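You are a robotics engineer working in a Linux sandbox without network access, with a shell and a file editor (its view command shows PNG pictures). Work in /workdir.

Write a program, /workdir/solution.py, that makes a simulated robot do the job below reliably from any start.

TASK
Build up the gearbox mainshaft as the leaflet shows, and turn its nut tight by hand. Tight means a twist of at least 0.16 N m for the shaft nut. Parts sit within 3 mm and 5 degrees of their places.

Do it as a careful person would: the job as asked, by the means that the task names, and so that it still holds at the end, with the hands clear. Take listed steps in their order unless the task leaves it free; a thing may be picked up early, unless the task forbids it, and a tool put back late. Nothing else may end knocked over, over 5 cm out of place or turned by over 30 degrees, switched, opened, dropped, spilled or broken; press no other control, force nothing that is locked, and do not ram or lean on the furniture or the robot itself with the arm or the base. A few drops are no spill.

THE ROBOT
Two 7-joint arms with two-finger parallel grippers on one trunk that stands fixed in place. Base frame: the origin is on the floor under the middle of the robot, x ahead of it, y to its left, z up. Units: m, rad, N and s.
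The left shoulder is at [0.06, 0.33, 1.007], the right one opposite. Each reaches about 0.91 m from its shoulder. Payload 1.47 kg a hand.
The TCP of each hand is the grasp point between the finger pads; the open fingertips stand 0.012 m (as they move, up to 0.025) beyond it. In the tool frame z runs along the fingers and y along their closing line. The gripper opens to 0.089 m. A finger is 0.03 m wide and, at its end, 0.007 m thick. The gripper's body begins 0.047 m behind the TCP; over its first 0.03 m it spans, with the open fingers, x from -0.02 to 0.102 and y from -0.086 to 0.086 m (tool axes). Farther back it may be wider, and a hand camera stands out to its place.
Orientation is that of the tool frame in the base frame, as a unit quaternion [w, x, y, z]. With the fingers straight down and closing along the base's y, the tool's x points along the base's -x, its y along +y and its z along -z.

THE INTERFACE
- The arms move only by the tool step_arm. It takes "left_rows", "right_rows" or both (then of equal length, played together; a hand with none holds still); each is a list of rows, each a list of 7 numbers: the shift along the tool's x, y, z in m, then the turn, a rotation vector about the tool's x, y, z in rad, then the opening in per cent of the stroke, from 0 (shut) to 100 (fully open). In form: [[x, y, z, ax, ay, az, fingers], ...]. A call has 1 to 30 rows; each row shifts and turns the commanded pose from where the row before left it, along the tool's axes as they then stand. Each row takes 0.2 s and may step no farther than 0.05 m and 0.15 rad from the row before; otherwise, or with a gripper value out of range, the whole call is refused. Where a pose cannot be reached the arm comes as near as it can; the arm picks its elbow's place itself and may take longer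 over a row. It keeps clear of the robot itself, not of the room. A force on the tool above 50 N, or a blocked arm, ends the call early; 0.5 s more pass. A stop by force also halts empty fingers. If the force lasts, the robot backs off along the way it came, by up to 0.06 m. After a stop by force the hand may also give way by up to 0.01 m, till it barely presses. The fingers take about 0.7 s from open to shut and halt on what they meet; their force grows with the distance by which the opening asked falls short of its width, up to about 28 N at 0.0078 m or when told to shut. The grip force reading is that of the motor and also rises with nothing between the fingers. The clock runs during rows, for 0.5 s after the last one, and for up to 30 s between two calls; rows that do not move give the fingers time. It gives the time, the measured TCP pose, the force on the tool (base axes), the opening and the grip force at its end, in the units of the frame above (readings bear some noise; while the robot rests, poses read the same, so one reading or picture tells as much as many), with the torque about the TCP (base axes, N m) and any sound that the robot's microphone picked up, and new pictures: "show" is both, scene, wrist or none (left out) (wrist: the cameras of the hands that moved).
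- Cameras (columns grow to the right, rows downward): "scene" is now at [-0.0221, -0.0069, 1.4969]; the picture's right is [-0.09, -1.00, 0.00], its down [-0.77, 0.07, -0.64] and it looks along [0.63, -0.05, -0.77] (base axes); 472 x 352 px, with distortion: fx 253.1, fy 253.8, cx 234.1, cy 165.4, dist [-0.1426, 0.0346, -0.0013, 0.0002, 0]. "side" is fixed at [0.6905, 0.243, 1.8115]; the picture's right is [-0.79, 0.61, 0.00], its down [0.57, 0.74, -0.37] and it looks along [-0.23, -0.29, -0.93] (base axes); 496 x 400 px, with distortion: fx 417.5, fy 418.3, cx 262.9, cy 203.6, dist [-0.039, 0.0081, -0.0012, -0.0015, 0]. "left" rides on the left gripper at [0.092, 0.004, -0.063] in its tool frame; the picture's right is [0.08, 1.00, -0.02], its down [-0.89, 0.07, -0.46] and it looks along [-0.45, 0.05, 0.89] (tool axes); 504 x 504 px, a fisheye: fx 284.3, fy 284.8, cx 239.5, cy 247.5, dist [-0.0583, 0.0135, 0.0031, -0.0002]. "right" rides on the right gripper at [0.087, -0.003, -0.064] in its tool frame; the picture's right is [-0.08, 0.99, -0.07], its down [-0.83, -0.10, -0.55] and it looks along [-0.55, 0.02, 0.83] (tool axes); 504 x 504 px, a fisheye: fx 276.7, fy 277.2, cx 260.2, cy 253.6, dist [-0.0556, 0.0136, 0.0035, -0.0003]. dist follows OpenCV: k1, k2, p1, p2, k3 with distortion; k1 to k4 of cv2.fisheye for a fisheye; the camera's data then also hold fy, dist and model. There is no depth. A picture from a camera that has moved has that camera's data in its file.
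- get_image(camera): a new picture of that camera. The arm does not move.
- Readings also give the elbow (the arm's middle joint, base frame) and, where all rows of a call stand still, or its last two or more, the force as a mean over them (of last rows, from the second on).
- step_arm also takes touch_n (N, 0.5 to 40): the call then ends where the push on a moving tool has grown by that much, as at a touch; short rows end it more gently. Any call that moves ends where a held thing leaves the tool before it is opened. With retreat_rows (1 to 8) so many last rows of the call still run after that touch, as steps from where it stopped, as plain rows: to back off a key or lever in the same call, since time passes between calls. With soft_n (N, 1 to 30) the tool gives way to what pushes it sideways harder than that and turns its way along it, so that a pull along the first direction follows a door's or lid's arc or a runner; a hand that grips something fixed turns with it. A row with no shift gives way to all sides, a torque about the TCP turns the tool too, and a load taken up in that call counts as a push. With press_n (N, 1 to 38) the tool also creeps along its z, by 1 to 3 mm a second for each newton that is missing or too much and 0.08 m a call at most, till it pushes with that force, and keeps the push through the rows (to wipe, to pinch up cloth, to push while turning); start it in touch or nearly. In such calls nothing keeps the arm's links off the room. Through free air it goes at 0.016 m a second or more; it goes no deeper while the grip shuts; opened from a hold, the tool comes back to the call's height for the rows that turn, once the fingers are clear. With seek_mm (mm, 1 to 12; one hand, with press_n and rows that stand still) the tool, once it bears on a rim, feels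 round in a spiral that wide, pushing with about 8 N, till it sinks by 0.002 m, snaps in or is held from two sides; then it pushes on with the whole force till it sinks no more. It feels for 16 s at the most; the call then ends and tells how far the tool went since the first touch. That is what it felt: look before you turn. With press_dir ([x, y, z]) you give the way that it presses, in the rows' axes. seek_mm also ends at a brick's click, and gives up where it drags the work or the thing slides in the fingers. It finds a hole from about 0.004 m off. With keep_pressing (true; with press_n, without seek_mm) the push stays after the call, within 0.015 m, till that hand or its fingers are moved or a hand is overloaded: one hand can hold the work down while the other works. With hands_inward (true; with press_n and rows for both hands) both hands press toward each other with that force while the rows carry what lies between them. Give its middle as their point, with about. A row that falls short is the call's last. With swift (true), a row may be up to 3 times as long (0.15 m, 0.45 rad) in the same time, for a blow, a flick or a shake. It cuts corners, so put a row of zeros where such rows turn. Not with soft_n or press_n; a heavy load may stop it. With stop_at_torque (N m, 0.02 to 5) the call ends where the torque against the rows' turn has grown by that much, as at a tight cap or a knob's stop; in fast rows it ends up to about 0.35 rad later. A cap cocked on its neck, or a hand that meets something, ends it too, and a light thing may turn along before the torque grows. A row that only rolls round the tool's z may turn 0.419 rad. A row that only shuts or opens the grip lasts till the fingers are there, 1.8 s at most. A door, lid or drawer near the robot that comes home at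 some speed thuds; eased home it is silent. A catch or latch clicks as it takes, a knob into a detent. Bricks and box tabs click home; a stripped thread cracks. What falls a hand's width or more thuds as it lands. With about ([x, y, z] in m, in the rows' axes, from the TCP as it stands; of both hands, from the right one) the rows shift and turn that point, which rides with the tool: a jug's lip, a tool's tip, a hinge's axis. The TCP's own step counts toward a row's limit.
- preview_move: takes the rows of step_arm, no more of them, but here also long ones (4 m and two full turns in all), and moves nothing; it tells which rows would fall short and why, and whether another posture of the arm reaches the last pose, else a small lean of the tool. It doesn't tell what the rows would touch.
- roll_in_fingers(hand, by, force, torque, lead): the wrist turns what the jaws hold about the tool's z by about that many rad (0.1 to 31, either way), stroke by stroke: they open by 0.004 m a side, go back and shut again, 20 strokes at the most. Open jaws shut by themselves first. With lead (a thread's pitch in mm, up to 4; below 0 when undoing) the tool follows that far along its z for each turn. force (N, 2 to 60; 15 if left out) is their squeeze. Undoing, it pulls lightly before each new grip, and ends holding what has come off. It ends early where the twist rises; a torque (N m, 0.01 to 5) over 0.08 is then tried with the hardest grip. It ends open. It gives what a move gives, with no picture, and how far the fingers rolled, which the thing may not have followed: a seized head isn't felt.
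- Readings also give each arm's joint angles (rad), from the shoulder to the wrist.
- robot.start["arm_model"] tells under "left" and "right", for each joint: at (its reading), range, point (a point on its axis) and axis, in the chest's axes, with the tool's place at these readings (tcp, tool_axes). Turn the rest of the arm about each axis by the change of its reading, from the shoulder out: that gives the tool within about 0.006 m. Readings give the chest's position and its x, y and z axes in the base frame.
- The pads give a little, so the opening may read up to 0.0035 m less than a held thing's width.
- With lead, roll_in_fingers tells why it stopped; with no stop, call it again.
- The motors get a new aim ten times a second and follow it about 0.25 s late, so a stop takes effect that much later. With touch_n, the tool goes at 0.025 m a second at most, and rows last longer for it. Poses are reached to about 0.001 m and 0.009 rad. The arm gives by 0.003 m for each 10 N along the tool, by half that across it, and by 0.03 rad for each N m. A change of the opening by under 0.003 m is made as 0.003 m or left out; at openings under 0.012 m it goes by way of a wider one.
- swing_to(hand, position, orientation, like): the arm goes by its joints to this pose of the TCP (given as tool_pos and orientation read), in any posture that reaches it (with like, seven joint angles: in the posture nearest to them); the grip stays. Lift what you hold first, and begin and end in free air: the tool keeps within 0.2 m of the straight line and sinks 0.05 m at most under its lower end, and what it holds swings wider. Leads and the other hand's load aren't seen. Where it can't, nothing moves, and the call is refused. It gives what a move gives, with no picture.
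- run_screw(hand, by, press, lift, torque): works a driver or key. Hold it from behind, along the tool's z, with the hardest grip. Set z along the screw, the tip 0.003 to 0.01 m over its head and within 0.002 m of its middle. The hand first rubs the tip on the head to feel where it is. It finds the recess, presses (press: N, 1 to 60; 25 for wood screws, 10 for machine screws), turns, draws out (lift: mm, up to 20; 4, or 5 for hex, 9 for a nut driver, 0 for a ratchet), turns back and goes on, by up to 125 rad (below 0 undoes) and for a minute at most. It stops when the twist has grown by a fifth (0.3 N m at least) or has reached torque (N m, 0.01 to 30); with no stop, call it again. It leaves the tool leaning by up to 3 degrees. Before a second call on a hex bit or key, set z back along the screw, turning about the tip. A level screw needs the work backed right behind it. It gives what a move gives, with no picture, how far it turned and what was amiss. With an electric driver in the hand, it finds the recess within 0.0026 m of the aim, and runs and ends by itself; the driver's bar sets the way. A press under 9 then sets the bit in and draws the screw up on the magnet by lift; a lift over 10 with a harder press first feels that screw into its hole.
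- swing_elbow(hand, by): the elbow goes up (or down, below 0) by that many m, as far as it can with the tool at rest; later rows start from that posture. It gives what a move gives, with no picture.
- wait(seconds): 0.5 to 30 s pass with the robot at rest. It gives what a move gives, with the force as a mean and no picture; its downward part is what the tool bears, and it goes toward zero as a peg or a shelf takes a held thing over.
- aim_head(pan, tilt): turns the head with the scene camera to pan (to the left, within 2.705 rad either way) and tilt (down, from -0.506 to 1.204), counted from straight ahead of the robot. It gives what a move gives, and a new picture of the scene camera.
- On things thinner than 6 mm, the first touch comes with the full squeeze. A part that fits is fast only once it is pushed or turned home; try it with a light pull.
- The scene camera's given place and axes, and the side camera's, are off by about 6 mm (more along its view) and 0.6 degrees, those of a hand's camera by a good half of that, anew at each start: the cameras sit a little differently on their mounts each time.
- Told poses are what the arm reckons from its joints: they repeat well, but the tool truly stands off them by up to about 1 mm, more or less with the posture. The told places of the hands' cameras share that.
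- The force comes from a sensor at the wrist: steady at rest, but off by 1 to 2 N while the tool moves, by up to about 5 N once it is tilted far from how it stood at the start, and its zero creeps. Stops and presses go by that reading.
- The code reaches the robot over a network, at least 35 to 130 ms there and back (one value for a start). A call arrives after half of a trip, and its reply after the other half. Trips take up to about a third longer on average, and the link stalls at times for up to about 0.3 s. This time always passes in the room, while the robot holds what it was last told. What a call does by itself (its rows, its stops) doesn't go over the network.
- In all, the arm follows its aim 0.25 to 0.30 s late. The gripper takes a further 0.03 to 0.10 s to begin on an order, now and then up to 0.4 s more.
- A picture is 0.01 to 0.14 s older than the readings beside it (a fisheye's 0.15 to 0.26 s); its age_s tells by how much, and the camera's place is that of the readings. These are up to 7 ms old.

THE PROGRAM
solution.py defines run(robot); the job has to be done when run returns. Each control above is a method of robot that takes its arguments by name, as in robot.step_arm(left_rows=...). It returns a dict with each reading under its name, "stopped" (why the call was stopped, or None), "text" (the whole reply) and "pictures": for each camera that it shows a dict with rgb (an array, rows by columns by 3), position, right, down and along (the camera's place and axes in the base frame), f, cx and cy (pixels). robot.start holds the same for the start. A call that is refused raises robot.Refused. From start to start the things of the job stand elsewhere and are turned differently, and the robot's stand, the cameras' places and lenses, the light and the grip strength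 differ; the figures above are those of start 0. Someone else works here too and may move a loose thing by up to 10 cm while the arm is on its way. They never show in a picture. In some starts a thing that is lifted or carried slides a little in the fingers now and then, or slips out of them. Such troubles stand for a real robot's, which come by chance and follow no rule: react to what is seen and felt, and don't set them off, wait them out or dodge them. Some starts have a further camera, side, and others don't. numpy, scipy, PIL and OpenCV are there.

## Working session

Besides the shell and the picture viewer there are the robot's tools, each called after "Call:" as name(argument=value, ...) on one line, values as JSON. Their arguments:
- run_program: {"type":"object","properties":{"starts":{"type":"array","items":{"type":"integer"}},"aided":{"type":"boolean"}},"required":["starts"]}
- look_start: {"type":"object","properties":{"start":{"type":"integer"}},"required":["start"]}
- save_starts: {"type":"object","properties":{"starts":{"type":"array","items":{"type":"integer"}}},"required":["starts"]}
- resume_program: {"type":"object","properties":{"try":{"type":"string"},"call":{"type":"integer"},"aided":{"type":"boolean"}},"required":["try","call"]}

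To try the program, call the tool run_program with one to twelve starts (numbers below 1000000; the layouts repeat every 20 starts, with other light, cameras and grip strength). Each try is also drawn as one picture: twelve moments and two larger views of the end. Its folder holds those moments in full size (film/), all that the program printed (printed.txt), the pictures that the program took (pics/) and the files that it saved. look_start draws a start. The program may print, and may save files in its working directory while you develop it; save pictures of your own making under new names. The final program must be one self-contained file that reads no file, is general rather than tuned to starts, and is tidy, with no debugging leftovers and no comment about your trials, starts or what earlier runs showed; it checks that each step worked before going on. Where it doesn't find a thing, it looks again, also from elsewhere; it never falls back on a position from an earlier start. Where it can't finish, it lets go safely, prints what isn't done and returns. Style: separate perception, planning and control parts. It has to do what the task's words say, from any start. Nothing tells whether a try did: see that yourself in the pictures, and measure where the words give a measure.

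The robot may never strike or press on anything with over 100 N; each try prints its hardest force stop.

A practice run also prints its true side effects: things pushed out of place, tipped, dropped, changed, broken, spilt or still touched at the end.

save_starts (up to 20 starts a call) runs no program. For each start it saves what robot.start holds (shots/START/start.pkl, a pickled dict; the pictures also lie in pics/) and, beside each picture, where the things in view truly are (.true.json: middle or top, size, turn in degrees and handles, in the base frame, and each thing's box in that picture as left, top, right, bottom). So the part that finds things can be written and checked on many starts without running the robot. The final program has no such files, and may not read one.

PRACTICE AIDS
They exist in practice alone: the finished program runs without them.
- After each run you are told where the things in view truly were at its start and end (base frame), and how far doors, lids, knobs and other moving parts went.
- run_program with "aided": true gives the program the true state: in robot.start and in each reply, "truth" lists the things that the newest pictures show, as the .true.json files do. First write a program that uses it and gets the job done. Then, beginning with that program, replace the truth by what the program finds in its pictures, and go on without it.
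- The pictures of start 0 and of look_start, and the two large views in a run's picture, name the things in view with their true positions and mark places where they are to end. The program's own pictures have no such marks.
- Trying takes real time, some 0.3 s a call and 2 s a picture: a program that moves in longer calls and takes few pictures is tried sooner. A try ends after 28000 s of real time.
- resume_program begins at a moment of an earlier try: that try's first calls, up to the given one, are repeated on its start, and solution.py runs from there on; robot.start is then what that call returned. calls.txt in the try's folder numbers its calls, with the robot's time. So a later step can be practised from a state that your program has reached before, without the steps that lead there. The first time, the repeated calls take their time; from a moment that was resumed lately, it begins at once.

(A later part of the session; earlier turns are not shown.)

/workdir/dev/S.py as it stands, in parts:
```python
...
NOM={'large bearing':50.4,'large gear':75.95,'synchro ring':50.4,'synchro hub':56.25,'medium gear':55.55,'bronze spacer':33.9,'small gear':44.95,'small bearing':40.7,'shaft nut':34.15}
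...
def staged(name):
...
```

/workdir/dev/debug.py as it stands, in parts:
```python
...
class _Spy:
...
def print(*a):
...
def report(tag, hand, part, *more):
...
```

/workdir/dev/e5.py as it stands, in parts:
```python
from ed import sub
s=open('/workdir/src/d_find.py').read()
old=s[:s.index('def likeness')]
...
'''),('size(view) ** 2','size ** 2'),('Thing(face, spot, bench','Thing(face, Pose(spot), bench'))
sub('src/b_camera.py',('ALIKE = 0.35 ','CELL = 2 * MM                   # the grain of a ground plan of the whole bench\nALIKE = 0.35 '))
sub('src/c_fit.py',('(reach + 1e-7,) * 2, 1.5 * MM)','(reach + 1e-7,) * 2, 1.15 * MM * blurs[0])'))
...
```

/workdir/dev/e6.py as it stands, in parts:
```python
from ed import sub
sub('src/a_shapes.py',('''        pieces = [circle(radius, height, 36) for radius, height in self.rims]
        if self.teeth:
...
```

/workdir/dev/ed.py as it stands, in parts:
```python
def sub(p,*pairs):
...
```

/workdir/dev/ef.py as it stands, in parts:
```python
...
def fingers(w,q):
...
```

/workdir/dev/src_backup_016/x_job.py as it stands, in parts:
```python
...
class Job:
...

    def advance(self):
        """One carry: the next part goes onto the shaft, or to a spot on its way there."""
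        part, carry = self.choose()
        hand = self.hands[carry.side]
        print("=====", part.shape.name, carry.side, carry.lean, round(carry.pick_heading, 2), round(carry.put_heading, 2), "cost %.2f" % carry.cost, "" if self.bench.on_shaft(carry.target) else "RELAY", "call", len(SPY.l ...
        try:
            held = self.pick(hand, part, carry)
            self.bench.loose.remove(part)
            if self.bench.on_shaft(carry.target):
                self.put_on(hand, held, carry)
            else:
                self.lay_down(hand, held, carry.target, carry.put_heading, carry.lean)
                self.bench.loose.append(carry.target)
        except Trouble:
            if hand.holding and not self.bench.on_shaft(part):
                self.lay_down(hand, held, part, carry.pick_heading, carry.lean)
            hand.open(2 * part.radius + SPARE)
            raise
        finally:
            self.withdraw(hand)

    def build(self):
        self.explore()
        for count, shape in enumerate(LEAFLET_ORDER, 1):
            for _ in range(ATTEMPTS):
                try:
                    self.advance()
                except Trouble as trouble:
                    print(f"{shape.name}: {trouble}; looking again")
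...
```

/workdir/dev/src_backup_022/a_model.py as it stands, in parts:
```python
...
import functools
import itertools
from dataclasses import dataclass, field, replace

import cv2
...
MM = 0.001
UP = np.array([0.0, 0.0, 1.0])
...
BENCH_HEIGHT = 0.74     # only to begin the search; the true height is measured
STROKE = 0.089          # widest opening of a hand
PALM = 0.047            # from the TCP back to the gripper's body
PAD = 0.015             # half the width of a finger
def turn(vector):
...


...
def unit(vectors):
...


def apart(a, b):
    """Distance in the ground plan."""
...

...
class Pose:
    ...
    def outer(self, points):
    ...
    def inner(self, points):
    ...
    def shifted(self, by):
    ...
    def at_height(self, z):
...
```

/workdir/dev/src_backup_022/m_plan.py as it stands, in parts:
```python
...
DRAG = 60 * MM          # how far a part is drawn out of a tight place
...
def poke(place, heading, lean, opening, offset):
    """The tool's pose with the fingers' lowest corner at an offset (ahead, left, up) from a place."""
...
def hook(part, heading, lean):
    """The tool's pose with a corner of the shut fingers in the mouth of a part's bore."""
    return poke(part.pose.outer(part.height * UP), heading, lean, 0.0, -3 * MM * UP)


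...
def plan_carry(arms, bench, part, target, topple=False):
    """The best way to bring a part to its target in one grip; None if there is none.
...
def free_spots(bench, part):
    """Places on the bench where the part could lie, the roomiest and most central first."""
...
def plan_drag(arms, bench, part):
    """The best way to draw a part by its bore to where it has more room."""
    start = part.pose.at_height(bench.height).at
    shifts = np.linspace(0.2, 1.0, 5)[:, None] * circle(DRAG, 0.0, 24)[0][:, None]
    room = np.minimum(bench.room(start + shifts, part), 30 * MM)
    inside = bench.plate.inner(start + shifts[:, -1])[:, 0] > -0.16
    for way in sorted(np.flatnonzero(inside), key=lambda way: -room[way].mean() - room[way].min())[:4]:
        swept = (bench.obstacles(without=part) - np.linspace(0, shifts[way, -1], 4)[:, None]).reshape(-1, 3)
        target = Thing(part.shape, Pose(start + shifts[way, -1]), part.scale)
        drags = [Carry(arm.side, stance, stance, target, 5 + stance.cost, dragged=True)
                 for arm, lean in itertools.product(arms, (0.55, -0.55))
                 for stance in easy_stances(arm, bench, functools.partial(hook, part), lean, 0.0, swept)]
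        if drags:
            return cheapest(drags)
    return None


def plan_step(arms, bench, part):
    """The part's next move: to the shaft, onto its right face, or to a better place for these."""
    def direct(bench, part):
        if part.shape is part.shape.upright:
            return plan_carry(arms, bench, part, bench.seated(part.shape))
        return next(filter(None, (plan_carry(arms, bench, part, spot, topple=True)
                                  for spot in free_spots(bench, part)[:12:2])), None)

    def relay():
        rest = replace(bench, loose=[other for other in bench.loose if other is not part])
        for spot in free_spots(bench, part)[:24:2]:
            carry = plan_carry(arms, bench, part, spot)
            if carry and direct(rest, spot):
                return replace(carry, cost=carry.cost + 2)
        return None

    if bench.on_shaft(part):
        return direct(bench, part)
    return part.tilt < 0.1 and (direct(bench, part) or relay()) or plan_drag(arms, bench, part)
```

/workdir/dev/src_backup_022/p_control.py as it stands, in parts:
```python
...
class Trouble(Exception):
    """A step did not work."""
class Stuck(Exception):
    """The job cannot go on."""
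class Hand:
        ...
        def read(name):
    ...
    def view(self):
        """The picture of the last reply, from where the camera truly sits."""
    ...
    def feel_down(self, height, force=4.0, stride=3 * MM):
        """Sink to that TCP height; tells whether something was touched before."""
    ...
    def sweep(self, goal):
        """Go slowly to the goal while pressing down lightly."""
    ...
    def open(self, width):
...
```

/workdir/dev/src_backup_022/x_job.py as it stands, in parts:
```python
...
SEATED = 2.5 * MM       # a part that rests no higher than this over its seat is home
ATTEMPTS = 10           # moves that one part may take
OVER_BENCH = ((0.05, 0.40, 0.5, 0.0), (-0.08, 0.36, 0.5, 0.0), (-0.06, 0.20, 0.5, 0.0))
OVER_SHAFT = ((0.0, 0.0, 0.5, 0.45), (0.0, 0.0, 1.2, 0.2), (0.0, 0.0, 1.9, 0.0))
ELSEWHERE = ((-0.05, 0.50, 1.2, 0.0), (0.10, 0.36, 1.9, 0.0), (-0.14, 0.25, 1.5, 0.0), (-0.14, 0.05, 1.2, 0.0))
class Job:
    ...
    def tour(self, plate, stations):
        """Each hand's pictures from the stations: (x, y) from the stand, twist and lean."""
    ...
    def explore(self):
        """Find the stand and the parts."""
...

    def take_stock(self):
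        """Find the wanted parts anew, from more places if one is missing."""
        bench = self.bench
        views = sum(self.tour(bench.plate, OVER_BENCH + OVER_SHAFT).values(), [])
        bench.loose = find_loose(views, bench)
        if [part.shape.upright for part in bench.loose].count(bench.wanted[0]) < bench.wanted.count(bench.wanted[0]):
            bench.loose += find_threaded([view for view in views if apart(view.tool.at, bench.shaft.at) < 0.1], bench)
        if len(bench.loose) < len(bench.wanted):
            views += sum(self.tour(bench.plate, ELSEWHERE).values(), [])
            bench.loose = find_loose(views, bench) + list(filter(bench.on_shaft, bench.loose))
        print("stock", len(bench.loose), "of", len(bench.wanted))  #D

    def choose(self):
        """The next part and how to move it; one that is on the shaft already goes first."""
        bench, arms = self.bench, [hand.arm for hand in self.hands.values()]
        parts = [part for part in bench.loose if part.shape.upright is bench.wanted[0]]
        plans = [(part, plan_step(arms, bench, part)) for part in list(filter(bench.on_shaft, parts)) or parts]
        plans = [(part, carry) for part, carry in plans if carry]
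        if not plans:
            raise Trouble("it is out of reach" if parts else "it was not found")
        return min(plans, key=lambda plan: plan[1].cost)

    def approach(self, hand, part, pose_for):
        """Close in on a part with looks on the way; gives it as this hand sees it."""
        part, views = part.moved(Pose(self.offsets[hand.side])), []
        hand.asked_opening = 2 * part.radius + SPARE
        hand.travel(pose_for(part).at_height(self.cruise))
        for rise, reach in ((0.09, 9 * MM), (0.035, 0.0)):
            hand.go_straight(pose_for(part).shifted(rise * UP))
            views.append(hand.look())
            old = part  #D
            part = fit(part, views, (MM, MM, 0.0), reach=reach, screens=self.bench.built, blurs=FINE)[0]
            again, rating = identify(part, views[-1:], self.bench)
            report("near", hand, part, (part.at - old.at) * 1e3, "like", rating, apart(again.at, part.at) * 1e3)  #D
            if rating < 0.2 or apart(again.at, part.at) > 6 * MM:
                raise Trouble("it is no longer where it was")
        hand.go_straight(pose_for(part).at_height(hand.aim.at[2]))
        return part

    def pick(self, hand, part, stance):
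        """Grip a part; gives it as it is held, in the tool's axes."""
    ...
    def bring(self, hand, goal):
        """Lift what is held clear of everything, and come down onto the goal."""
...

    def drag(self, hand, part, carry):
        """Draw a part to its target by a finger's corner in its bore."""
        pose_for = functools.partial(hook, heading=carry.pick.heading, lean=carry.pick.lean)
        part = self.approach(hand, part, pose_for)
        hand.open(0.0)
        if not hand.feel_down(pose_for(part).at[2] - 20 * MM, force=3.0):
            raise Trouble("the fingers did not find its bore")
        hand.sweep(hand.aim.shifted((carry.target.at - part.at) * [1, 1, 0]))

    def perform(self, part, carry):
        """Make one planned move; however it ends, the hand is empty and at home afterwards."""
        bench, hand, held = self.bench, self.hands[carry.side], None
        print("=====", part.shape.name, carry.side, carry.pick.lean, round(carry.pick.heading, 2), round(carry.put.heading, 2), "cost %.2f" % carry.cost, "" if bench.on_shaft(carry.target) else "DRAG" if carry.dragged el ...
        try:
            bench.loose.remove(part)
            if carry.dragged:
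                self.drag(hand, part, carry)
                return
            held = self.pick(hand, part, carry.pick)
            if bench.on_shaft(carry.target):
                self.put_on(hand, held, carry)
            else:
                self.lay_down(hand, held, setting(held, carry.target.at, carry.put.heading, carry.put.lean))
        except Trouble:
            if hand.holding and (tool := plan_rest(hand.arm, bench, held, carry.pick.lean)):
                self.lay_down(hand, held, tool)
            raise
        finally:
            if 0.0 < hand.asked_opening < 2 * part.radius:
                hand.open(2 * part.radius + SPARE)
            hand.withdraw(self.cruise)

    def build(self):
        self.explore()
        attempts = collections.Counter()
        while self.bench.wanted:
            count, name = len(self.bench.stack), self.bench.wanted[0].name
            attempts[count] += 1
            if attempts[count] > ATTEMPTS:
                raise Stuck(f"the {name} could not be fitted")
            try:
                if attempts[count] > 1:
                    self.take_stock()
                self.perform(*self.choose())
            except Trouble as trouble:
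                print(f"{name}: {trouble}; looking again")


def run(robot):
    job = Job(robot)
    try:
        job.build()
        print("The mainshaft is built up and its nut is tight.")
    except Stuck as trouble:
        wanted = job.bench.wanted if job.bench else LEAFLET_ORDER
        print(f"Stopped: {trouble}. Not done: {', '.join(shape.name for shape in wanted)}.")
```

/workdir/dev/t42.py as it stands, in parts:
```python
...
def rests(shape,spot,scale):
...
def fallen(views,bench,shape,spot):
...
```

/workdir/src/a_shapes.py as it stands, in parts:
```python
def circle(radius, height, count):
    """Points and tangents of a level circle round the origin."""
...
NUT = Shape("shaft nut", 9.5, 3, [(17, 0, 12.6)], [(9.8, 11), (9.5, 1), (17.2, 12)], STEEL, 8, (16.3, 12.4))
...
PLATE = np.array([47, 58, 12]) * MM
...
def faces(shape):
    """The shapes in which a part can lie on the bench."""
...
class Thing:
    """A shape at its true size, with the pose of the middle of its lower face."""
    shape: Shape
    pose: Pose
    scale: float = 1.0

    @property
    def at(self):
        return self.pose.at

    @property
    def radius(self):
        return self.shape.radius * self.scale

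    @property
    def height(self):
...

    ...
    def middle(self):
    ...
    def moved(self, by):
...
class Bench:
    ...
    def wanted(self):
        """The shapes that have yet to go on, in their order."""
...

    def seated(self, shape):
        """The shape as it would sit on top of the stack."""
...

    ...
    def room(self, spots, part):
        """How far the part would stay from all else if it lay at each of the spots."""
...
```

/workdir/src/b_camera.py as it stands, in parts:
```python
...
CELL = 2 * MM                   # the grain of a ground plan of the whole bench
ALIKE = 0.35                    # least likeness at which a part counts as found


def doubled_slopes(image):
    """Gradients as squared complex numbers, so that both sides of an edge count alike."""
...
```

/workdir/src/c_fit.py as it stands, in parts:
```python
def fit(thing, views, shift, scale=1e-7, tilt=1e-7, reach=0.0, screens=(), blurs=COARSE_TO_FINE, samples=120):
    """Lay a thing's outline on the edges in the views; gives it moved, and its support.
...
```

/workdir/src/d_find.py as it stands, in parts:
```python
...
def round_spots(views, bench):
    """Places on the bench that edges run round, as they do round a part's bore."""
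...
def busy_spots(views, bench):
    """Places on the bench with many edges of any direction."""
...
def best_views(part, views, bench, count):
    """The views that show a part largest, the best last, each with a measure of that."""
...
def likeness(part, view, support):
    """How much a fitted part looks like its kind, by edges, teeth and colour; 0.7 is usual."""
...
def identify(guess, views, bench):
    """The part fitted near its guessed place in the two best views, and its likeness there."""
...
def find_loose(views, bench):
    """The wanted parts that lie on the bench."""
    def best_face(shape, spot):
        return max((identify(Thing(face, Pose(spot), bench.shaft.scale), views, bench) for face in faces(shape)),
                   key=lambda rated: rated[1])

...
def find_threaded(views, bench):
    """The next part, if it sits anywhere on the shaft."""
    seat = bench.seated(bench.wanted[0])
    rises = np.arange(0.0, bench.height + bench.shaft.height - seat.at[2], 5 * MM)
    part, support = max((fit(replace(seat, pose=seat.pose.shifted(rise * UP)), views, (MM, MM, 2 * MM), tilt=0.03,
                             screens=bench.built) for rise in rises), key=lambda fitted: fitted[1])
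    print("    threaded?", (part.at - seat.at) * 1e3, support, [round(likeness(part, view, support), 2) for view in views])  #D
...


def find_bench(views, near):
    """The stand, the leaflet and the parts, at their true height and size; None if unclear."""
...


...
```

```bash
cd /workdir/dev && cat > e8.py <<'E'
from ed import sub
sub('src/d_find.py',('''def find_bench(views, near):''','''def rests(shape, spot, scale):
    """Poses in which a part may rest at a spot: level, on something, leaning or on its edge."""
    for face, (tilt, count, rises) in itertools.product(faces(shape), RESTS):
        for heading, rise in itertools.product(np.arange(count) * 2 * np.pi / count, rises):
            part = Thing(face, Pose(np.zeros(3), turn(heading * UP) @ turn([0.0, tilt, 0.0])), scale)
            yield part.moved(Pose(spot - [*part.middle[:2], part.lowest - rise * MM]))


def fit_freely(shape, spot, views, bench):
    """The part in whatever pose it rests near a spot, and how well that fits."""
    views = [view for view, _ in best_views(Thing(shape, Pose(spot)), views, bench, 4)]
    rough = [fit(guess, views, (MM, MM, 0), reach=18 * MM, screens=bench.built, blurs=(2.0,), samples=16)
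             for guess in rests(shape, spot, bench.shaft.scale)]
    part, support = max((fit(guess, views, np.full(3, 2 * MM), tilt=0.12, screens=bench.built)
                         for guess, _ in sorted(rough, key=by_rating)[-4:]), key=by_rating)
    rating = (support + max(likeness(part, view, support) for view in views)) / 2
    print("      free", shape.name, bench.plate.inner(part.middle) * 1e3, "tilt", np.degrees(part.tilt), "low", (part.lowest - bench.height) * 1e3, support, rating) if rating > 0.25 else 0  #D
    if part.tilt < 0.1:
        raised = part.at[2] > bench.height + 4 * MM
        part = replace(part, pose=Pose(part.middle).at_height(part.at[2] if raised else bench.height))
    return part, rating


def find_fallen(views, bench):
    """The next part, if it rests anywhere on the bench but not flat."""
    spots = round_spots(views, bench) + busy_spots(views, bench)
    others = [thing.at for thing in bench.loose + bench.built]
    fits = [fit_freely(bench.wanted[0], spot, views, bench) for spot in spots if apart(spot, others).min() > 3 * MM]
    return [part for part, rating in sorted(fits, key=by_rating) if rating > 0.75 * ALIKE
            and part.lowest > bench.height - 4 * MM and apart(part.middle, others).min() > 6 * MM][-1:]


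def find_bench(views, near):'''),
('''        return max((identify(Thing(face, Pose(spot), bench.shaft.scale), views, bench) for face in faces(shape)),
                   key=lambda rated: rated[1])''','''        return max((identify(Thing(face, Pose(spot), bench.shaft.scale), views, bench) for face in faces(shape)),
                   key=by_rating)'''),
('key=lambda fitted: fitted[1]','key=by_rating'),
('''    seat = bench.seated(bench.wanted[0])
    rises''','''    views = [view for view in views if apart(view.tool.at, bench.shaft.at) < 0.1]
    seat = bench.seated(bench.wanted[0])
    rises'''))
sub('src/b_camera.py',('''counts as found
''','''counts as found
RESTS = ((0.0, 1, (0, 6, 12, 18, 24)), (0.3, 7, (0, 8)), (0.65, 10, (0,)), (np.pi / 2, 18, (0,)))
by_rating = operator.itemgetter(1)
'''))
sub('src/a_model.py',('import itertools\n','import itertools\nimport operator\n'))
E
python e8.py; grep -n "^def find_threaded" -A10 ../src/d_find.py | head -12
```

```text
81:def find_threaded(views, bench):
82-    """The next part, if it sits anywhere on the shaft."""
83-    views = [view for view in views if apart(view.tool.at, bench.shaft.at) < 0.1]
84-    seat = bench.seated(bench.wanted[0])
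85-    rises = np.arange(0.0, bench.height + bench.shaft.height - seat.at[2], 5 * MM)
86-    part, support = max((fit(replace(seat, pose=seat.pose.shifted(rise * UP)), views, (MM, MM, 2 * MM), tilt=0.03,
87-                             screens=bench.built) for rise in rises), key=by_rating)
88-    print("    threaded?", (part.at - seat.at) * 1e3, support, [round(likeness(part, view, support), 2) for view in views])  #D
89-    return [part] if max(likeness(part, view, support) for view in views) > ALIKE else []
90-
91-
```

```bash
cd /workdir/dev && cat > t45.py <<'E'
from t42 import *
for name in sys.argv[1:]:
    L,V,calls,b=staged(name);vs=[v for v in V if v.call>calls[0]]
    T=list({(t['name'],tuple(t['centre'])):t for v in vs for t in v.truth or [] if t['name'] in NOM}.values())
    vs=vs[:12] if name>'02' else vs[:6]+vs[10:16]
    for f in find_loose(vs,b):
        t=min([t for t in T if t['name']==f.shape.name],key=lambda t:apart(t['centre'],f.at),default=None)
        if not t: continue
        odd=0<t['tilt']<180 or t['foot_top_z'][0]-b.height>.003
        near=[v for v,_ in best_views(f,vs,b,4)]
        s0=fit(f,near,(2*MM,2*MM,MM),screens=b.built)[1]
        p,sup,l=fallen(vs,b,f.shape.upright,f.at)
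        flip=(p.shape is not p.shape.upright)!=(p.tilt>1.57)
        if odd or sup/s0>1.12 or p.tilt>.1 or abs(p.at[2]-b.height)>.004 or p.shape is not f.shape or apart(t['centre'],f.at)>.004 or (len(faces(f.shape.upright))>1 and flip!=(t['tilt']>90)):
            print(name[9:],'ODD ' if odd else 'flat','%-14s %3d d%3.0f'%(t['name'],t['tilt'],apart(t['centre'],f.at)*1e3),'%.2f %.2f x%.2f tilt %2.0f z %4.1f'%(s0,sup,sup/s0,np.degrees(p.tilt),(p.at[2]-b.height)*1e3),'FACE' if p.shape is not f.shape else '')
E
export OMP_NUM_THREADS=1 OPENBLAS_NUM_THREADS=1; python t45.py 022_start{2,3,6,16} 018_start4 > a.txt & python t45.py 022_start{101,108,119} 018_start{15,18} > b.txt; wait; cat a.txt b.txt | sort -k2,2
```

```text
101 ODD  synchro hub      7 d  4 0.51 0.53 x1.04 tilt  6 z  5.2 
108 ODD  synchro hub     12 d  6 0.50 0.67 x1.35 tilt 12 z 11.9 
119 ODD  bronze spacer   28 d  6 0.34 0.51 x1.51 tilt 33 z  8.5 
119 ODD  small bearing   19 d  5 0.50 0.60 x1.20 tilt 18 z  7.1 
119 ODD  small gear       0 d  2 0.13 0.41 x3.04 tilt  5 z 22.6 
16 ODD  shaft nut       17 d  8 0.23 0.32 x1.37 tilt 20 z  1.5 
16 ODD  small bearing   37 d  4 0.30 0.54 x1.81 tilt 39 z 11.1 
2 ODD  bronze spacer    0 d  3 0.46 0.66 x1.42 tilt  3 z 10.9 
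2 ODD  medium gear     16 d  2 0.36 0.47 x1.30 tilt 14 z  6.3 
2 ODD  shaft nut        0 d  2 0.39 0.46 x1.16 tilt  3 z  8.1 
3 ODD  bronze spacer   20 d  2 0.53 0.68 x1.28 tilt 19 z  6.2 
3 ODD  small bearing   15 d  2 0.65 0.71 x1.09 tilt 13 z  4.8 
6 ODD  large bearing    7 d  6 0.39 0.75 x1.92 tilt  5 z 22.3 
6 ODD  small gear      14 d  2 0.28 0.42 x1.50 tilt 21 z  6.3 
6 ODD  synchro ring    17 d  1 0.47 0.70 x1.49 tilt 18 z  7.7 
101 flat large gear       0 d  2 0.26 0.28 x1.09 tilt 14 z -2.6 FACE
101 flat medium gear      0 d  2 0.34 0.40 x1.18 tilt 11 z  0.5 
15 flat shaft nut        0 d  0 0.38 0.34 x0.89 tilt 37 z  0.8 
15 flat small gear       0 d  1 0.37 0.40 x1.08 tilt  7 z  0.3 
18 flat small gear       0 d  1 0.37 0.38 x1.04 tilt 10 z -0.3 
3 flat synchro ring     0 d  1 0.44 0.43 x0.97 tilt 11 z  1.0 
4 flat large bearing    0 d  2 0.53 0.58 x1.08 tilt  7 z -1.2 
6 flat medium gear      0 d  1 0.31 0.33 x1.08 tilt  8 z -0.3 
```

```bash
cd /workdir/dev && cat > e9.py <<'E'
from ed import sub
s=open('/workdir/src/d_find.py').read()
old=s[s.index('    if part.tilt < 0.1:\n        raised'):s.index('def find_bench')]
sub('src/d_find.py',(old,'''    return replace(part, pose=Pose(part.at)) if part.tilt < LEVEL else part, rating


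def find_fallen(views, bench, others):
    """The next part, if it rests anywhere among the others but not flat on the bench."""
    taken = [thing.at for thing in others + bench.built]
    fits = [fit_freely(bench.wanted[0], spot, views, bench)
            for spot in round_spots(views, bench) + busy_spots(views, bench) if apart(spot, taken).min() > 3 * MM]
    return [part for part, rating in sorted(fits, key=by_rating) if rating > 0.75 * ALIKE
            and part.lowest > bench.height - 4 * MM and apart(part.middle, taken).min() > 6 * MM][-1:]


def find_wanted(views, bench):
    """The wanted parts; the next one also if it has fallen badly or sits on the shaft."""
    shape, parts = bench.wanted[0], find_loose(views, bench)
    alike = [i for i, part in enumerate(parts) if part.shape.upright is shape]
    for i in alike:
        part, _ = fit_freely(shape, parts[i].at, views, bench)
        if bench.raised(part):
            parts[i] = part
    if len(alike) < bench.wanted.count(shape):
        parts += find_threaded(views, bench) or find_fallen(views, bench, parts)
    return parts


'''))
sub('src/a_model.py',('STROKE = 0.089 ','LEVEL = 0.1             # a part that tilts by less counts as level\nSTROKE = 0.089 '))
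sub('src/b_camera.py',('RESTS = (','# Ways for a part to rest: its tilt, in how many directions, and how many mm over the bench.\nRESTS = ('))
sub('src/a_shapes.py',('''    def seated(self, shape):''','''    def raised(self, part):
        return part.at[2] > self.height + 3.5 * MM

    def seated(self, shape):'''),
('''    @property
    def lowest(self):''','''    @property
    def on_edge(self):
        return self.tilt > 1.0

    @property
    def lowest(self):'''))
sub('src/m_plan.py',('''    """The tool's pose with a corner of the shut fingers in the mouth of a part's bore."""
''','''    """The tool's pose with the shut fingers in the mouth of a part's bore, or on top of its edge."""
    if part.on_edge:
        return poke(part.middle, heading, lean, 0.0, [-PAD, 0.0, part.radius])
'''),
('''    """The best way to draw a part by its bore to where it has more room."""
    start = part.pose.at_height(bench.height).at
    shifts = np.linspace(0.2, 1.0, 5)[:, None] * circle(DRAG, 0.0, 24)[0][:, None]
''','''    """The best way to draw a part to where it has more room; one on its edge falls over by that."""
    start, ways, leans = Pose(part.middle).at_height(bench.height).at, circle(DRAG, 0.0, 24)[0], (0.55, -0.55)
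    if part.on_edge:
        ways, leans = np.outer([1, -1], 1.5 * part.radius * unit(part.pose.axes[:, 2] * [1, 1, 0])), (0.0,)
    shifts = np.linspace(0.2, 1.0, 5)[:, None] * ways[:, None]
'''),('itertools.product(arms, (0.55, -0.55))','itertools.product(arms, leans)'),
('part.tilt < 0.1 and','part.tilt < LEVEL and'))
s=open('/workdir/src/x_job.py').read()
sub('src/x_job.py',(s[s.index('    def take_stock'):s.index('    def approach')],'''    def take_stock(self):
        """Find the wanted parts anew, from more places if one is missing."""
        bench, views = self.bench, []
        for stations in (OVER_BENCH + OVER_SHAFT, ELSEWHERE):
            views += sum(self.tour(bench.plate, stations).values(), [])
            bench.loose = find_wanted(views, bench)
            print("stock", len(bench.loose), "of", len(bench.wanted))  #D
            if len(bench.loose) == len(bench.wanted):
                break

    def choose(self):
        """The next part and how to move it; one that does not lie flat on the bench goes first."""
        bench, arms = self.bench, [hand.arm for hand in self.hands.values()]
        parts = [part for part in bench.loose if part.shape.upright is bench.wanted[0]]
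        plans = [(part, plan_step(arms, bench, part)) for part in list(filter(bench.raised, parts)) or parts]
        plans = [(part, carry) for part, carry in plans if carry]
        if not plans:
            raise Trouble("it is out of reach" if parts else "it was not found")
        return min(plans, key=lambda plan: plan[1].cost)

'''),
(s[s.index('    def drag('):s.index('    def perform')],'''    def drag(self, hand, part, carry):
        """Draw a part to its target with the tips of the shut fingers."""
        hand.asked_opening = 0.0
        self.bring(hand, carry.pick.tool.shifted(0.02 * UP))
        if not hand.feel_down(carry.pick.tool.at[2] - 12 * MM, force=3.0):
            raise Trouble("the fingers did not meet it")
        report("hook", hand, part, (hand.pose.at - carry.pick.tool.at) * 1e3)  #D
        hand.sweep(hand.aim.shifted((carry.target.at - part.middle) * [1, 1, 0]))

'''),
(s[s.index('    def build('):s.index('def run(')],'''    def advance(self):
        """Make the next move, unless the next part has come to rest on its seat already."""
        bench = self.bench
        seat = bench.seated(bench.wanted[0])
        for part in filter(bench.on_shaft, bench.loose):
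            if part.shape is not NUT and part.at[2] - seat.at[2] < 0.6 * SEATED and part.tilt < 0.7 * LEVEL:
                bench.loose.remove(part)
                bench.stack.append(seat)
                return
        self.perform(*self.choose())

    def build(self):
        self.explore()
        attempts = collections.Counter()
        while self.bench.wanted:
            count, name = len(self.bench.stack), self.bench.wanted[0].name
            attempts[count] += 1
            if attempts[count] > ATTEMPTS:
                raise Stuck(f"the {name} could not be fitted")
            try:
                if attempts[count] > 1:
                    self.take_stock()
                self.advance()
            except Trouble as trouble:
                print(f"{name}: {trouble}; looking again")


'''))
E
python e9.py; cat > stage3.py <<'E'

# ---- staging: each part is first put into an odd pose
def odd_pose(job, rng, mode):
    global TOPPLE
    b = job.bench; arms = [h.arm for h in job.hands.values()]
    part = next((p for p in b.loose if p.shape is b.wanted[0]), None); bases = [p for p in b.loose if p is not part]; carry = None
    if part is None: return
    if not bases and mode == "part": mode = "edge"
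    for _ in range(12):
        if mode in ("edge", "flip"):
            TOPPLE = -0.94 if mode == "edge" else -1.3; carry = plan_carry(arms, b, part, free_spots(b, part)[rng.integers(20)], topple=True); TOPPLE = -1.3
        else:
            a = rng.uniform(0, 6.28); d = np.array([np.cos(a), np.sin(a), 0])
            if mode == "plate":
                r = min(abs(PLATE[:2] / d[:2])) + part.radius * rng.uniform(-0.7, 0.7)
                if r < 0.03 + part.radius: carry = None; continue
                at = b.plate.outer(r * d + 0.016 * UP)
            else:
                base = bases[rng.integers(len(bases))]; at = base.at + d * (base.radius + part.radius * rng.uniform(-0.7, 0.7)) + (base.height + MM) * UP
            carry = plan_carry(arms, b, part, Thing(part.shape, Pose(at), part.scale))
        if carry: break
    print("STAGE", part.shape.name, mode, bool(carry))
    if carry is None: return
    try: job.perform(part, carry)
    except Trouble as t: print("trouble", t)
    return True
_advance = Job.advance; _done = set(); _choose = Job.choose
def _adv(job):
    b = job.bench; n = len(b.stack)
    if n not in _done:
        _done.add(n); seed = int(b.shaft.at[0] * 1e6); rng = np.random.default_rng(seed + n)
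        if odd_pose(job, rng, ["plate", "edge", "part"][(seed + n) % 3]): return
    _advance(job)
def _cho(job):
    part, carry = _choose(job)
    T = [t for l in SPY.log[-60:] for t in l[2].get("truth") or [] if t["name"] == part.shape.name][-6:]
    if T: t = min(T, key=lambda t: np.linalg.norm(t["centre"] - part.middle)); print("  CHOSE err", (t["centre"] - part.middle) * 1e3, "tilt", t["tilt"], round(np.degrees(part.tilt)), "U" if part.shape is not part.shape.upright else "", "z", (part.at[2] - job.bench.height) * 1e3)
    return part, carry
Job.advance = _adv; Job.choose = _cho
_g0 = _Spy.__getattr__
def _slim(s, name):
    for l in s.log[1:-120]: l[2].pop("pictures", None)
    return _g0(s, name)
_Spy.__getattr__ = _slim
E
cd .. && ./build.sh dev/debug.py dev/stage3.py
```

```text
(no output)
```

Call:
run_program(starts=[2,3,6,16], aided=true)

```text
start 2: the program ran to its end; ended at 1980 s after 903 calls; force stops 0; side effects: none; picture: runs/023_start2/film.png
truly, at the start (base frame, m): large bearing middle [0.413, 0.243, 0.75], turned -164.0 degrees; large gear middle [0.504, 0.253, 0.755], turned 167.0 degrees; synchro hub middle [0.564, -0.009, 0.754], turned -38.0 degrees; medium gear middle [0.373, 0.354, 0.753], turned 113.0 degrees; bronze spacer middle [0.556, -0.277, 0.748], turned 110.0 degrees; small gear middle [0.51, -0.099, 0.749], turned 103.0 degrees; small bearing middle [0.422, 0.067, 0.748], turned -116.0 degrees; synchro ring middle [0.434, -0.024, 0.746], turned 61.0 degrees; synchro ring middle [0.45, 0.357, 0.746], turned -53.0 degrees; shaft nut middle [0.628, -0.179, 0.749], turned 132.0 degrees
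truly, at the end (base frame, m): large bearing middle [0.514, 0.096, 0.779], turned 112.0 degrees; large gear middle [0.514, 0.096, 0.799], turned 130.0 degrees; synchro hub middle [0.514, 0.097, 0.823], turned -22.0 degrees; medium gear middle [0.514, 0.096, 0.846], turned 35.0 degrees; bronze spacer middle [0.513, 0.097, 0.862], turned 38.0 degrees; small gear middle [0.513, 0.096, 0.874], turned 77.0 degrees; small bearing middle [0.513, 0.096, 0.887], turned -115.0 degrees; synchro ring middle [0.513, 0.096, 0.835], turned -150.0 degrees; synchro ring middle [0.513, 0.097, 0.811], turned -135.0 degrees; shaft nut middle [0.513, 0.096, 0.9], turned 76.0 degrees
large bearing: it is no longer where it was; looking again
shaft nut: it slipped out of the fingers; looking again
The mainshaft is built up and its nut is tight.

start 3: the program ran to its end; ended at 2808 s after 1173 calls; force stops 0; side effects: none; picture: runs/023_start3/film.png
truly, at the start (base frame, m): large bearing middle [0.596, 0.321, 0.751], turned 146.0 degrees; large gear middle [0.662, 0.003, 0.756], turned 103.0 degrees; synchro hub middle [0.633, 0.217, 0.756], turned -44.0 degrees; medium gear middle [0.722, -0.208, 0.754], turned -123.0 degrees; bronze spacer middle [0.682, -0.094, 0.749], turned 64.0 degrees; small gear middle [0.735, 0.449, 0.75], turned 147.0 degrees; small bearing middle [0.488, 0.218, 0.749], turned -77.0 degrees; synchro ring middle [0.52, 0.024, 0.747], turned -46.0 degrees; synchro ring middle [0.549, -0.196, 0.747], turned -68.0 degrees; shaft nut middle [0.529, 0.385, 0.75], turned 160.0 degrees
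truly, at the end (base frame, m): large bearing middle [0.624, 0.108, 0.78], turned 88.0 degrees; large gear middle [0.623, 0.108, 0.801], turned 90.0 degrees; synchro hub middle [0.623, 0.108, 0.825], turned -158.0 degrees; medium gear middle [0.623, 0.109, 0.848], turned -134.0 degrees; bronze spacer middle [0.624, 0.108, 0.865], turned 148.0 degrees; small gear middle [0.624, 0.108, 0.878], turned 136.0 degrees; small bearing middle [0.624, 0.108, 0.891], turned 163.0 degrees; synchro ring middle [0.624, 0.108, 0.813], turned -42.0 degrees; synchro ring middle [0.624, 0.108, 0.837], turned 69.0 degrees; shaft nut middle [0.709, -0.055, 0.76], turned 129.0 degrees; mainshaft leaflet middle [0.846, 0.134, 0.868], turned -80.0 degrees
synchro hub: the fingers did not meet it; looking again
shaft nut: it is out of reach; looking again
shaft nut: it is out of reach; looking again
Stopped: the right hand cannot get clear. Not done: shaft nut.

start 6: the program ran to its end; ended at 1399 s after 634 calls; force stops 0; side effects: none; picture: runs/023_start6/film.png
truly, at the start (base frame, m): large bearing middle [0.578, 0.357, 0.745], turned -43.0 degrees; large gear middle [0.643, -0.075, 0.75], turned -112.0 degrees; synchro hub middle [0.569, 0.185, 0.75], turned 47.0 degrees; medium gear middle [0.557, -0.139, 0.749], turned -34.0 degrees; bronze spacer middle [0.691, -0.292, 0.744], turned -158.0 degrees; small gear middle [0.635, 0.014, 0.745], turned -163.0 degrees; small bearing middle [0.5, 0.306, 0.744], turned 84.0 degrees; synchro ring middle [0.691, -0.173, 0.742], turned -145.0 degrees; synchro ring middle [0.461, 0.439, 0.742], turned 152.0 degrees; shaft nut middle [0.463, 0.156, 0.744], turned 79.0 degrees
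truly, at the end (base frame, m): large bearing middle [0.61, 0.104, 0.775], turned -56.0 degrees; large gear middle [0.61, 0.104, 0.795], turned -132.0 degrees; synchro hub middle [0.569, 0.185, 0.75], turned 47.0 degrees; medium gear middle [0.557, -0.139, 0.749], turned -34.0 degrees; bronze spacer middle [0.691, -0.292, 0.744], turned -158.0 degrees; small gear middle [0.635, 0.014, 0.745], turned -163.0 degrees; small bearing middle [0.5, 0.306, 0.744], turned 84.0 degrees; synchro ring middle [0.691, -0.173, 0.742], turned -145.0 degrees; synchro ring middle [0.516, 0.186, 0.751], turned 112.0 degrees; shaft nut middle [0.48, 0.075, 0.744], turned 70.0 degrees
synchro ring: the fingers did not meet it; looking again
synchro ring: the fingers did not meet it; looking again
synchro ring: the fingers did not meet it; looking again
synchro ring: the fingers did not meet it; looking again
synchro ring: the fingers did not meet it; looking again
synchro ring: the fingers did not meet it; looking again
synchro ring: the fingers did not meet it; looking again
synchro ring: the fingers did not meet it; looking again
synchro ring: the fingers did not meet it; looking again
Stopped: the synchro ring could not be fitted. Not done: synchro ring, synchro hub, synchro ring, medium gear, bronze spacer, small gear, small bearing, shaft nut.

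start 16: the program ran to its end; ended at 1574 s after 562 calls; force stops 0; side effects: none; picture: runs/023_start16/film.png
truly, at the start (base frame, m): large bearing middle [0.444, -0.483, 0.742], turned 141.0 degrees; large gear middle [0.595, -0.039, 0.748], turned -81.0 degrees; synchro hub middle [0.47, -0.254, 0.747], turned -115.0 degrees; medium gear middle [0.606, 0.063, 0.746], turned -61.0 degrees; bronze spacer middle [0.713, 0.127, 0.741], turned 97.0 degrees; small gear middle [0.556, -0.211, 0.742], turned 79.0 degrees; small bearing middle [0.517, -0.397, 0.741], turned -116.0 degrees; synchro ring middle [0.456, -0.01, 0.739], turned -115.0 degrees; synchro ring middle [0.657, -0.507, 0.739], turned -134.0 degrees; shaft nut middle [0.492, 0.124, 0.742], turned 120.0 degrees
truly, at the end (base frame, m): large bearing middle [0.579, -0.133, 0.771], turned -145.0 degrees; large gear middle [0.521, 0.069, 0.773], turned 170.0 degrees; synchro hub middle [0.47, -0.254, 0.747], turned -115.0 degrees; medium gear middle [0.606, 0.063, 0.746], turned -61.0 degrees; bronze spacer middle [0.713, 0.127, 0.741], turned 97.0 degrees; small gear middle [0.556, -0.211, 0.742], turned 79.0 degrees; small bearing middle [0.517, -0.397, 0.741], turned -116.0 degrees; synchro ring middle [0.456, -0.01, 0.739], turned -115.0 degrees; synchro ring middle [0.657, -0.507, 0.739], turned -134.0 degrees; shaft nut middle [0.492, 0.124, 0.742], turned 120.0 degrees
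large gear: it was not found; looking again
large gear: it was not found; looking again
large gear: it was not found; looking again
large gear: it was not found; looking again
large gear: it was not found; looking again
large gear: it was not found; looking again
large gear: it was not found; looking again
large gear: it was not found; looking again
large gear: it was not found; looking again
Stopped: the large gear could not be fitted. Not done: large gear, synchro ring, synchro hub, synchro ring, medium gear, bronze spacer, small gear, small bearing, shaft nut.
```

```bash
cd /workdir/runs && for s in 2 3; do echo "#### $s"; grep -E "STAGE|CHOSE|=====|hook|looking again|Stopped|trouble" 023_start$s/out.txt | cut -c1-120 | awk '/^STAGE/{printf "\n%s\n",$0; skip=1; next} skip&&/=====/{skip=0;next} {print}' | sed 's/  */ /g'; done
```

```text
#### 2

STAGE large bearing plate True
trouble it slipped out of the fingers
 CHOSE err [ 0.6 -0.3 0.3] tilt 0 0 z 0.0
===== large bearing left 0.63 1.22 0.7 cost 1.05 call 73
large bearing: it is no longer where it was; looking again
 CHOSE err [0.4 0.1 0.3] tilt 0 0 z -0.0
===== large bearing left 0.63 2.09 0.52 cost 1.07 call 108

STAGE large gear edge True
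trouble it slipped out of the fingers
 CHOSE err [-0.1 0.2 -0.1] tilt 0 0 z -0.0
===== large gear left 0.63 0.87 0.17 cost 1.23 call 170

STAGE synchro ring part True
trouble it slipped out of the fingers
 CHOSE err [ 0.4 -0.3 -0.4] tilt 0 0 z 0.0
===== synchro ring left 0.63 -2.79 2.09 cost 1.15 call 242

STAGE synchro hub plate True
 CHOSE err [-0.6 1.3 1.7] tilt 5 0 z -0.0
===== synchro hub right 0.63 1.75 2.09 cost 1.24 call 310

STAGE synchro ring edge True
 CHOSE err [ 0.2 -0.3 2.8] tilt 90 90 z 22.76
===== synchro ring right 0.0 0.52 0.52 cost 5.05 DRAG call 378
 hook[381] TRUE [-0.9 0.2 1.8] 90 | [-1.2 0.4 2.4]
 CHOSE err [ 0.5 -0.8 -0.4] tilt 180 0 z -0.0
===== synchro ring left 0.63 1.22 0.7 cost 0.80 call 414

STAGE medium gear part True
trouble it slipped out of the fingers
 CHOSE err [-0.3 -0.5 -0.2] tilt 0 0 z -0.0
===== medium gear left 0.3 2.62 1.22 cost 0.48 call 478

STAGE bronze spacer plate True
trouble it slipped out of the fingers
 CHOSE err [16.7 -4.2 -0.3] tilt 0 0 z -0.0
===== bronze spacer right 0.0 -0.52 0.35 cost 0.08 call 540

STAGE small gear edge True
 CHOSE err [-1.4 -0.8 0.1] tilt 90 91 z 22.53
===== small gear right 0.0 -0.17 -0.17 cost 5.00 DRAG call 606
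 hook[609] TRUE [-1.2 -1.1 0.1] 90 | [0.1 0.1 0.6]
 CHOSE err [-1.2 0. -0.2] tilt 0 0 z -0.0
===== small gear left 0.0 -0.35 0.17 cost 0.02 call 643

STAGE small bearing part True
trouble it slipped out of the fingers
 CHOSE err [-0.6 0.3 -0.3] tilt 0 0 z -0.0
===== small bearing left 0.0 0.17 0.17 cost 0.01 call 704

STAGE shaft nut plate True
 CHOSE err [-1.1 -1. -1.1] tilt 21 23 z 6.81
===== shaft nut left 0.55 -1.57 -1.57 cost 5.42 DRAG call 770
 hook[773] TRUE [2. 0.9 0.9] 4 | [ 1. 0.7 -3.6]
 CHOSE err [ 0. -0.3 -6.7] tilt 0 14 z 7.17
===== shaft nut left -0.55 0.7 0.7 cost 5.00 DRAG call 806
 hook[809] TRUE [-0.9 0.4 -6.7] 0 | [ 0.1 0.2 -9.8]
 CHOSE err [-0.8 -0.5 0.3] tilt 0 0 z -0.0
===== shaft nut left 0.0 0.52 0.17 cost 0.01 call 842
shaft nut: it slipped out of the fingers; looking again
 CHOSE err [-1.1 -1. 0.3] tilt 0 0 z -0.0
===== shaft nut left 0.0 0.52 0.17 cost 0.01 call 882
#### 3

STAGE large bearing part True
 CHOSE err [-0.7 0.5 0.5] tilt 26 25 z 11.02
===== large bearing right 0.55 -0.0 -0.0 cost 5.12 DRAG call 77
 hook[80] TRUE [-0.7 0.5 0.5] 26 | [-1. 0.9 1.6]
 CHOSE err [-1.5 0.4 0.8] tilt 0 0 z -0.0
===== large bearing left 0.63 0.35 0.17 cost 1.17 call 113

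STAGE large gear plate True
 CHOSE err [-0.4 -0. 0.3] tilt 9 9 z 6.17
===== large gear left 0.55 0.35 0.35 cost 5.17 DRAG call 185
 hook[188] TRUE [0.9 0.7 0.3] 9 | [-0.9 -1.2 -7.5]
 CHOSE err [-0.5 0.2 0.3] tilt 0 0 z 0.0
===== large gear left 0.63 0.7 0.17 cost 1.49 call 221

STAGE synchro ring edge True
 CHOSE err [-0.4 1.2 1.5] tilt 90 89 z 24.64
===== synchro ring right 0.0 -0.35 -0.35 cost 5.00 DRAG call 288
 hook[291] TRUE [0.2 1.3 1.5] 90 | [ 2.7 -0.6 1.4]
 CHOSE err [-0.5 -0. 0.2] tilt 0 0 z -0.0
===== synchro ring left 0.63 0.7 0.7 cost 1.02 call 324

STAGE synchro hub part True
===== synchro hub left 0.55 0.87 0.87 cost 5.18 DRAG call 394
synchro hub: the fingers did not meet it; looking again
===== synchro hub left 0.55 0.87 0.87 cost 5.18 DRAG call 428
 hook[431] [ 0. -0. -9.8]
===== synchro hub left 0.63 1.22 0.17 cost 1.68 call 465

STAGE synchro ring plate True
 CHOSE err [-0.2 0.7 0.1] tilt 165 15 z 7.25
===== synchro ring left 0.55 -1.4 -1.4 cost 5.79 DRAG call 536
 hook[539] TRUE [ 0.3 -0.2 1.1] 179 | [ 0.8 2.1 -8.8]
 CHOSE err [0.2 1.2 0.2] tilt 180 0 z -0.0
===== synchro ring right 0.63 -0.17 0.17 cost 2.85 call 572

STAGE medium gear edge True
 CHOSE err [-1.4 1.5 3.1] tilt 90 90 U z 26.15
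===== medium gear right 0.0 -0.35 -0.35 cost 5.00 DRAG call 643
 hook[646] TRUE [0.1 1.6 2.1] 90 | [0.6 1.3 1.4]
 CHOSE err [-0.4 1.2 0.3] tilt 0 0 z 0.0
===== medium gear right 0.3 -0.35 0.17 cost 0.63 call 679

STAGE bronze spacer part True
 CHOSE err [-0.7 0.5 0.6] tilt 30 31 z 8.49
===== bronze spacer right 0.55 -0.0 -0.0 cost 5.35 DRAG call 745
 hook[748] TRUE [-0.7 0.5 0.6] 28 | [-0.2 0.1 -9.4]
 CHOSE err [-0. 0.6 0.3] tilt 0 0 z -0.0
===== bronze spacer left 0.0 0.35 0.17 cost 0.07 call 781

STAGE small gear plate True
 CHOSE err [-0.7 0.1 -0.4] tilt 15 17 z 7.06
===== small gear right -0.55 -1.05 -1.05 cost 5.22 DRAG call 847
 hook[850] TRUE [-0.4 -0.6 -0.4] 15 | [-0.2 0.4 -0.4]
 CHOSE err [-0.9 -0.5 0.3] tilt 0 0 z 0.0
===== small gear left 0.0 -0.0 0.17 cost 0.18 call 883

STAGE small bearing edge True
 CHOSE err [-0.6 0.3 0.6] tilt 90 90 z 20.65
===== small bearing right 0.0 -0.0 -0.0 cost 5.08 DRAG call 949
 hook[952] TRUE [-0.6 0.3 0.6] 90 | [0.9 0.2 0.4]
 CHOSE err [ 5.3 26.7 15.3] tilt 90 0 z 0.0
===== small bearing left 0.3 -0.17 -0.0 cost 0.51 call 985

STAGE shaft nut edge True
shaft nut: it is out of reach; looking again
 CHOSE err [-1. 1.2 4. ] tilt 90 91 z 14.41
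===== shaft nut right 0.0 -0.17 -0.17 cost 5.11 DRAG call 1082
 hook[1085] TRUE [-0.2 1.1 3. ] 90 | [ 1.4 -1.1 3. ]
shaft nut: it is out of reach; looking again
 CHOSE err [-0.3 1.4 -1.2] tilt 90 89 z 18.31
===== shaft nut right 0.0 -0.17 -0.17 cost 5.29 DRAG call 1166
 hook[1169] TRUE [ 0.4 1.5 -1.2] 90 | [ 1.6 -0.7 -1. ]
Stopped: the right hand cannot get clear. Not done: shaft nut.
```

```bash
cd /workdir/runs && tail -n 22 023_start3/out.txt | cut -c1-170; echo; tail -n 12 023_start6/out.txt | cut -c1-170; echo; tail -n 10 023_start16/out.txt | cut -c1-170
```

```text
    hook[1085] TRUE [-0.2  1.1  3. ] 90 | [ 1.4 -1.1  3. ]
    threaded? [  1.3  -0.1 -14.2] 0.32 [np.float64(0.13), np.float64(-0.05), np.float64(0.15), np.float64(-0.23), np.float64(-0.19), np.float64(-0.21)]
      free shaft nut [-248.3  117.    26.3] tilt 92.15 low 8.75 0.19 0.29
      free shaft nut [-42.4  41.7   2.3] tilt 77.15 low -16.03 0.33 0.32
      free shaft nut [ 31.1 -51.3   1.1] tilt 87.99 low -16.5 0.26 0.25
      free shaft nut [  34.7 -194.9    5.6] tilt 90.16 low -11.79 0.42 0.42
stock 1 of 1
shaft nut: it is out of reach; looking again
    threaded? [  1.   -0.5 -13.1] 0.3 [np.float64(0.06), np.float64(0.06), np.float64(0.27), np.float64(-0.22), np.float64(-0.31), np.float64(-0.3)]
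      free shaft nut [ 31.5 -51.5   0.1] tilt 89.09 low -17.33 0.27 0.26
      free shaft nut [  33.4 -193.1   10.3] tilt 90.54 low -7.11 0.37 0.42
stock 0 of 1
    threaded? [  1.   -0.5 -13.1] 0.3 [np.float64(0.06), np.float64(0.06), np.float64(0.27), np.float64(-0.22), np.float64(-0.31), np.float64(-0.3)]
      free shaft nut [-42.7  42.    3.4] tilt 77.02 low -14.97 0.32 0.33
      free shaft nut [ 28.5 -52.2  11.1] tilt 87.72 low -6.5 0.3 0.34
      free shaft nut [  29.  -187.8   18.4] tilt 89.12 low 0.96 0.36 0.4
stock 1 of 1
  CHOSE err [-0.3  1.4 -1.2] tilt 90 89  z 18.31
===== shaft nut right 0.0 -0.17 -0.17 cost 5.29 DRAG call 1166
    hook[1169] TRUE [ 0.4  1.5 -1.2] 90 | [ 1.6 -0.7 -1. ]
Stopped: the right hand cannot get clear. Not done: shaft nut.
calls 1174 clock 2808.3 cpu 494

stock 8 of 8
  CHOSE err [-0.2  0.2  1.2] tilt 24 25  z 9.67
===== synchro ring left -0.55 0.52 0.52 cost 5.00 DRAG call 595
synchro ring: the fingers did not meet it; looking again
      free synchro ring [-69.2 103.8  13.4] tilt 23.84 low 0.02 0.62 0.62
      free synchro ring [   7.  -288.1    4.3] tilt 1.77 low -0.46 0.65 0.65
stock 8 of 8
  CHOSE err [0.  0.3 1.2] tilt 24 24  z 9.67
===== synchro ring left -0.55 0.52 0.52 cost 5.00 DRAG call 629
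synchro ring: the fingers did not meet it; looking again
Stopped: the synchro ring could not be fitted. Not done: synchro ring, synchro hub, synchro ring, medium gear, bronze spacer, small gear, small bearing, shaft nut.
calls 635 clock 1398.8 cpu 225

    threaded? [  1.3  -1.4 -20.5] 0.2 [np.float64(-0.26), np.float64(-0.31), np.float64(-0.25), np.float64(-0.29), np.float64(-0.25), np.float64(-0.15)]
stock 8 of 9
large gear: it was not found; looking again
    threaded? [  1.7  -2.5 -21.3] 0.2 [np.float64(-0.3), np.float64(-0.24), np.float64(-0.2), np.float64(-0.3), np.float64(-0.2), np.float64(-0.16)]
stock 8 of 9
    threaded? [  1.7  -2.5 -21.3] 0.2 [np.float64(-0.3), np.float64(-0.24), np.float64(-0.2), np.float64(-0.3), np.float64(-0.2), np.float64(-0.16)]
stock 8 of 9
large gear: it was not found; looking again
Stopped: the large gear could not be fitted. Not done: large gear, synchro ring, synchro hub, synchro ring, medium gear, bronze spacer, small gear, small bearing, shaft n
calls 563 clock 1573.5 cpu 1037
```

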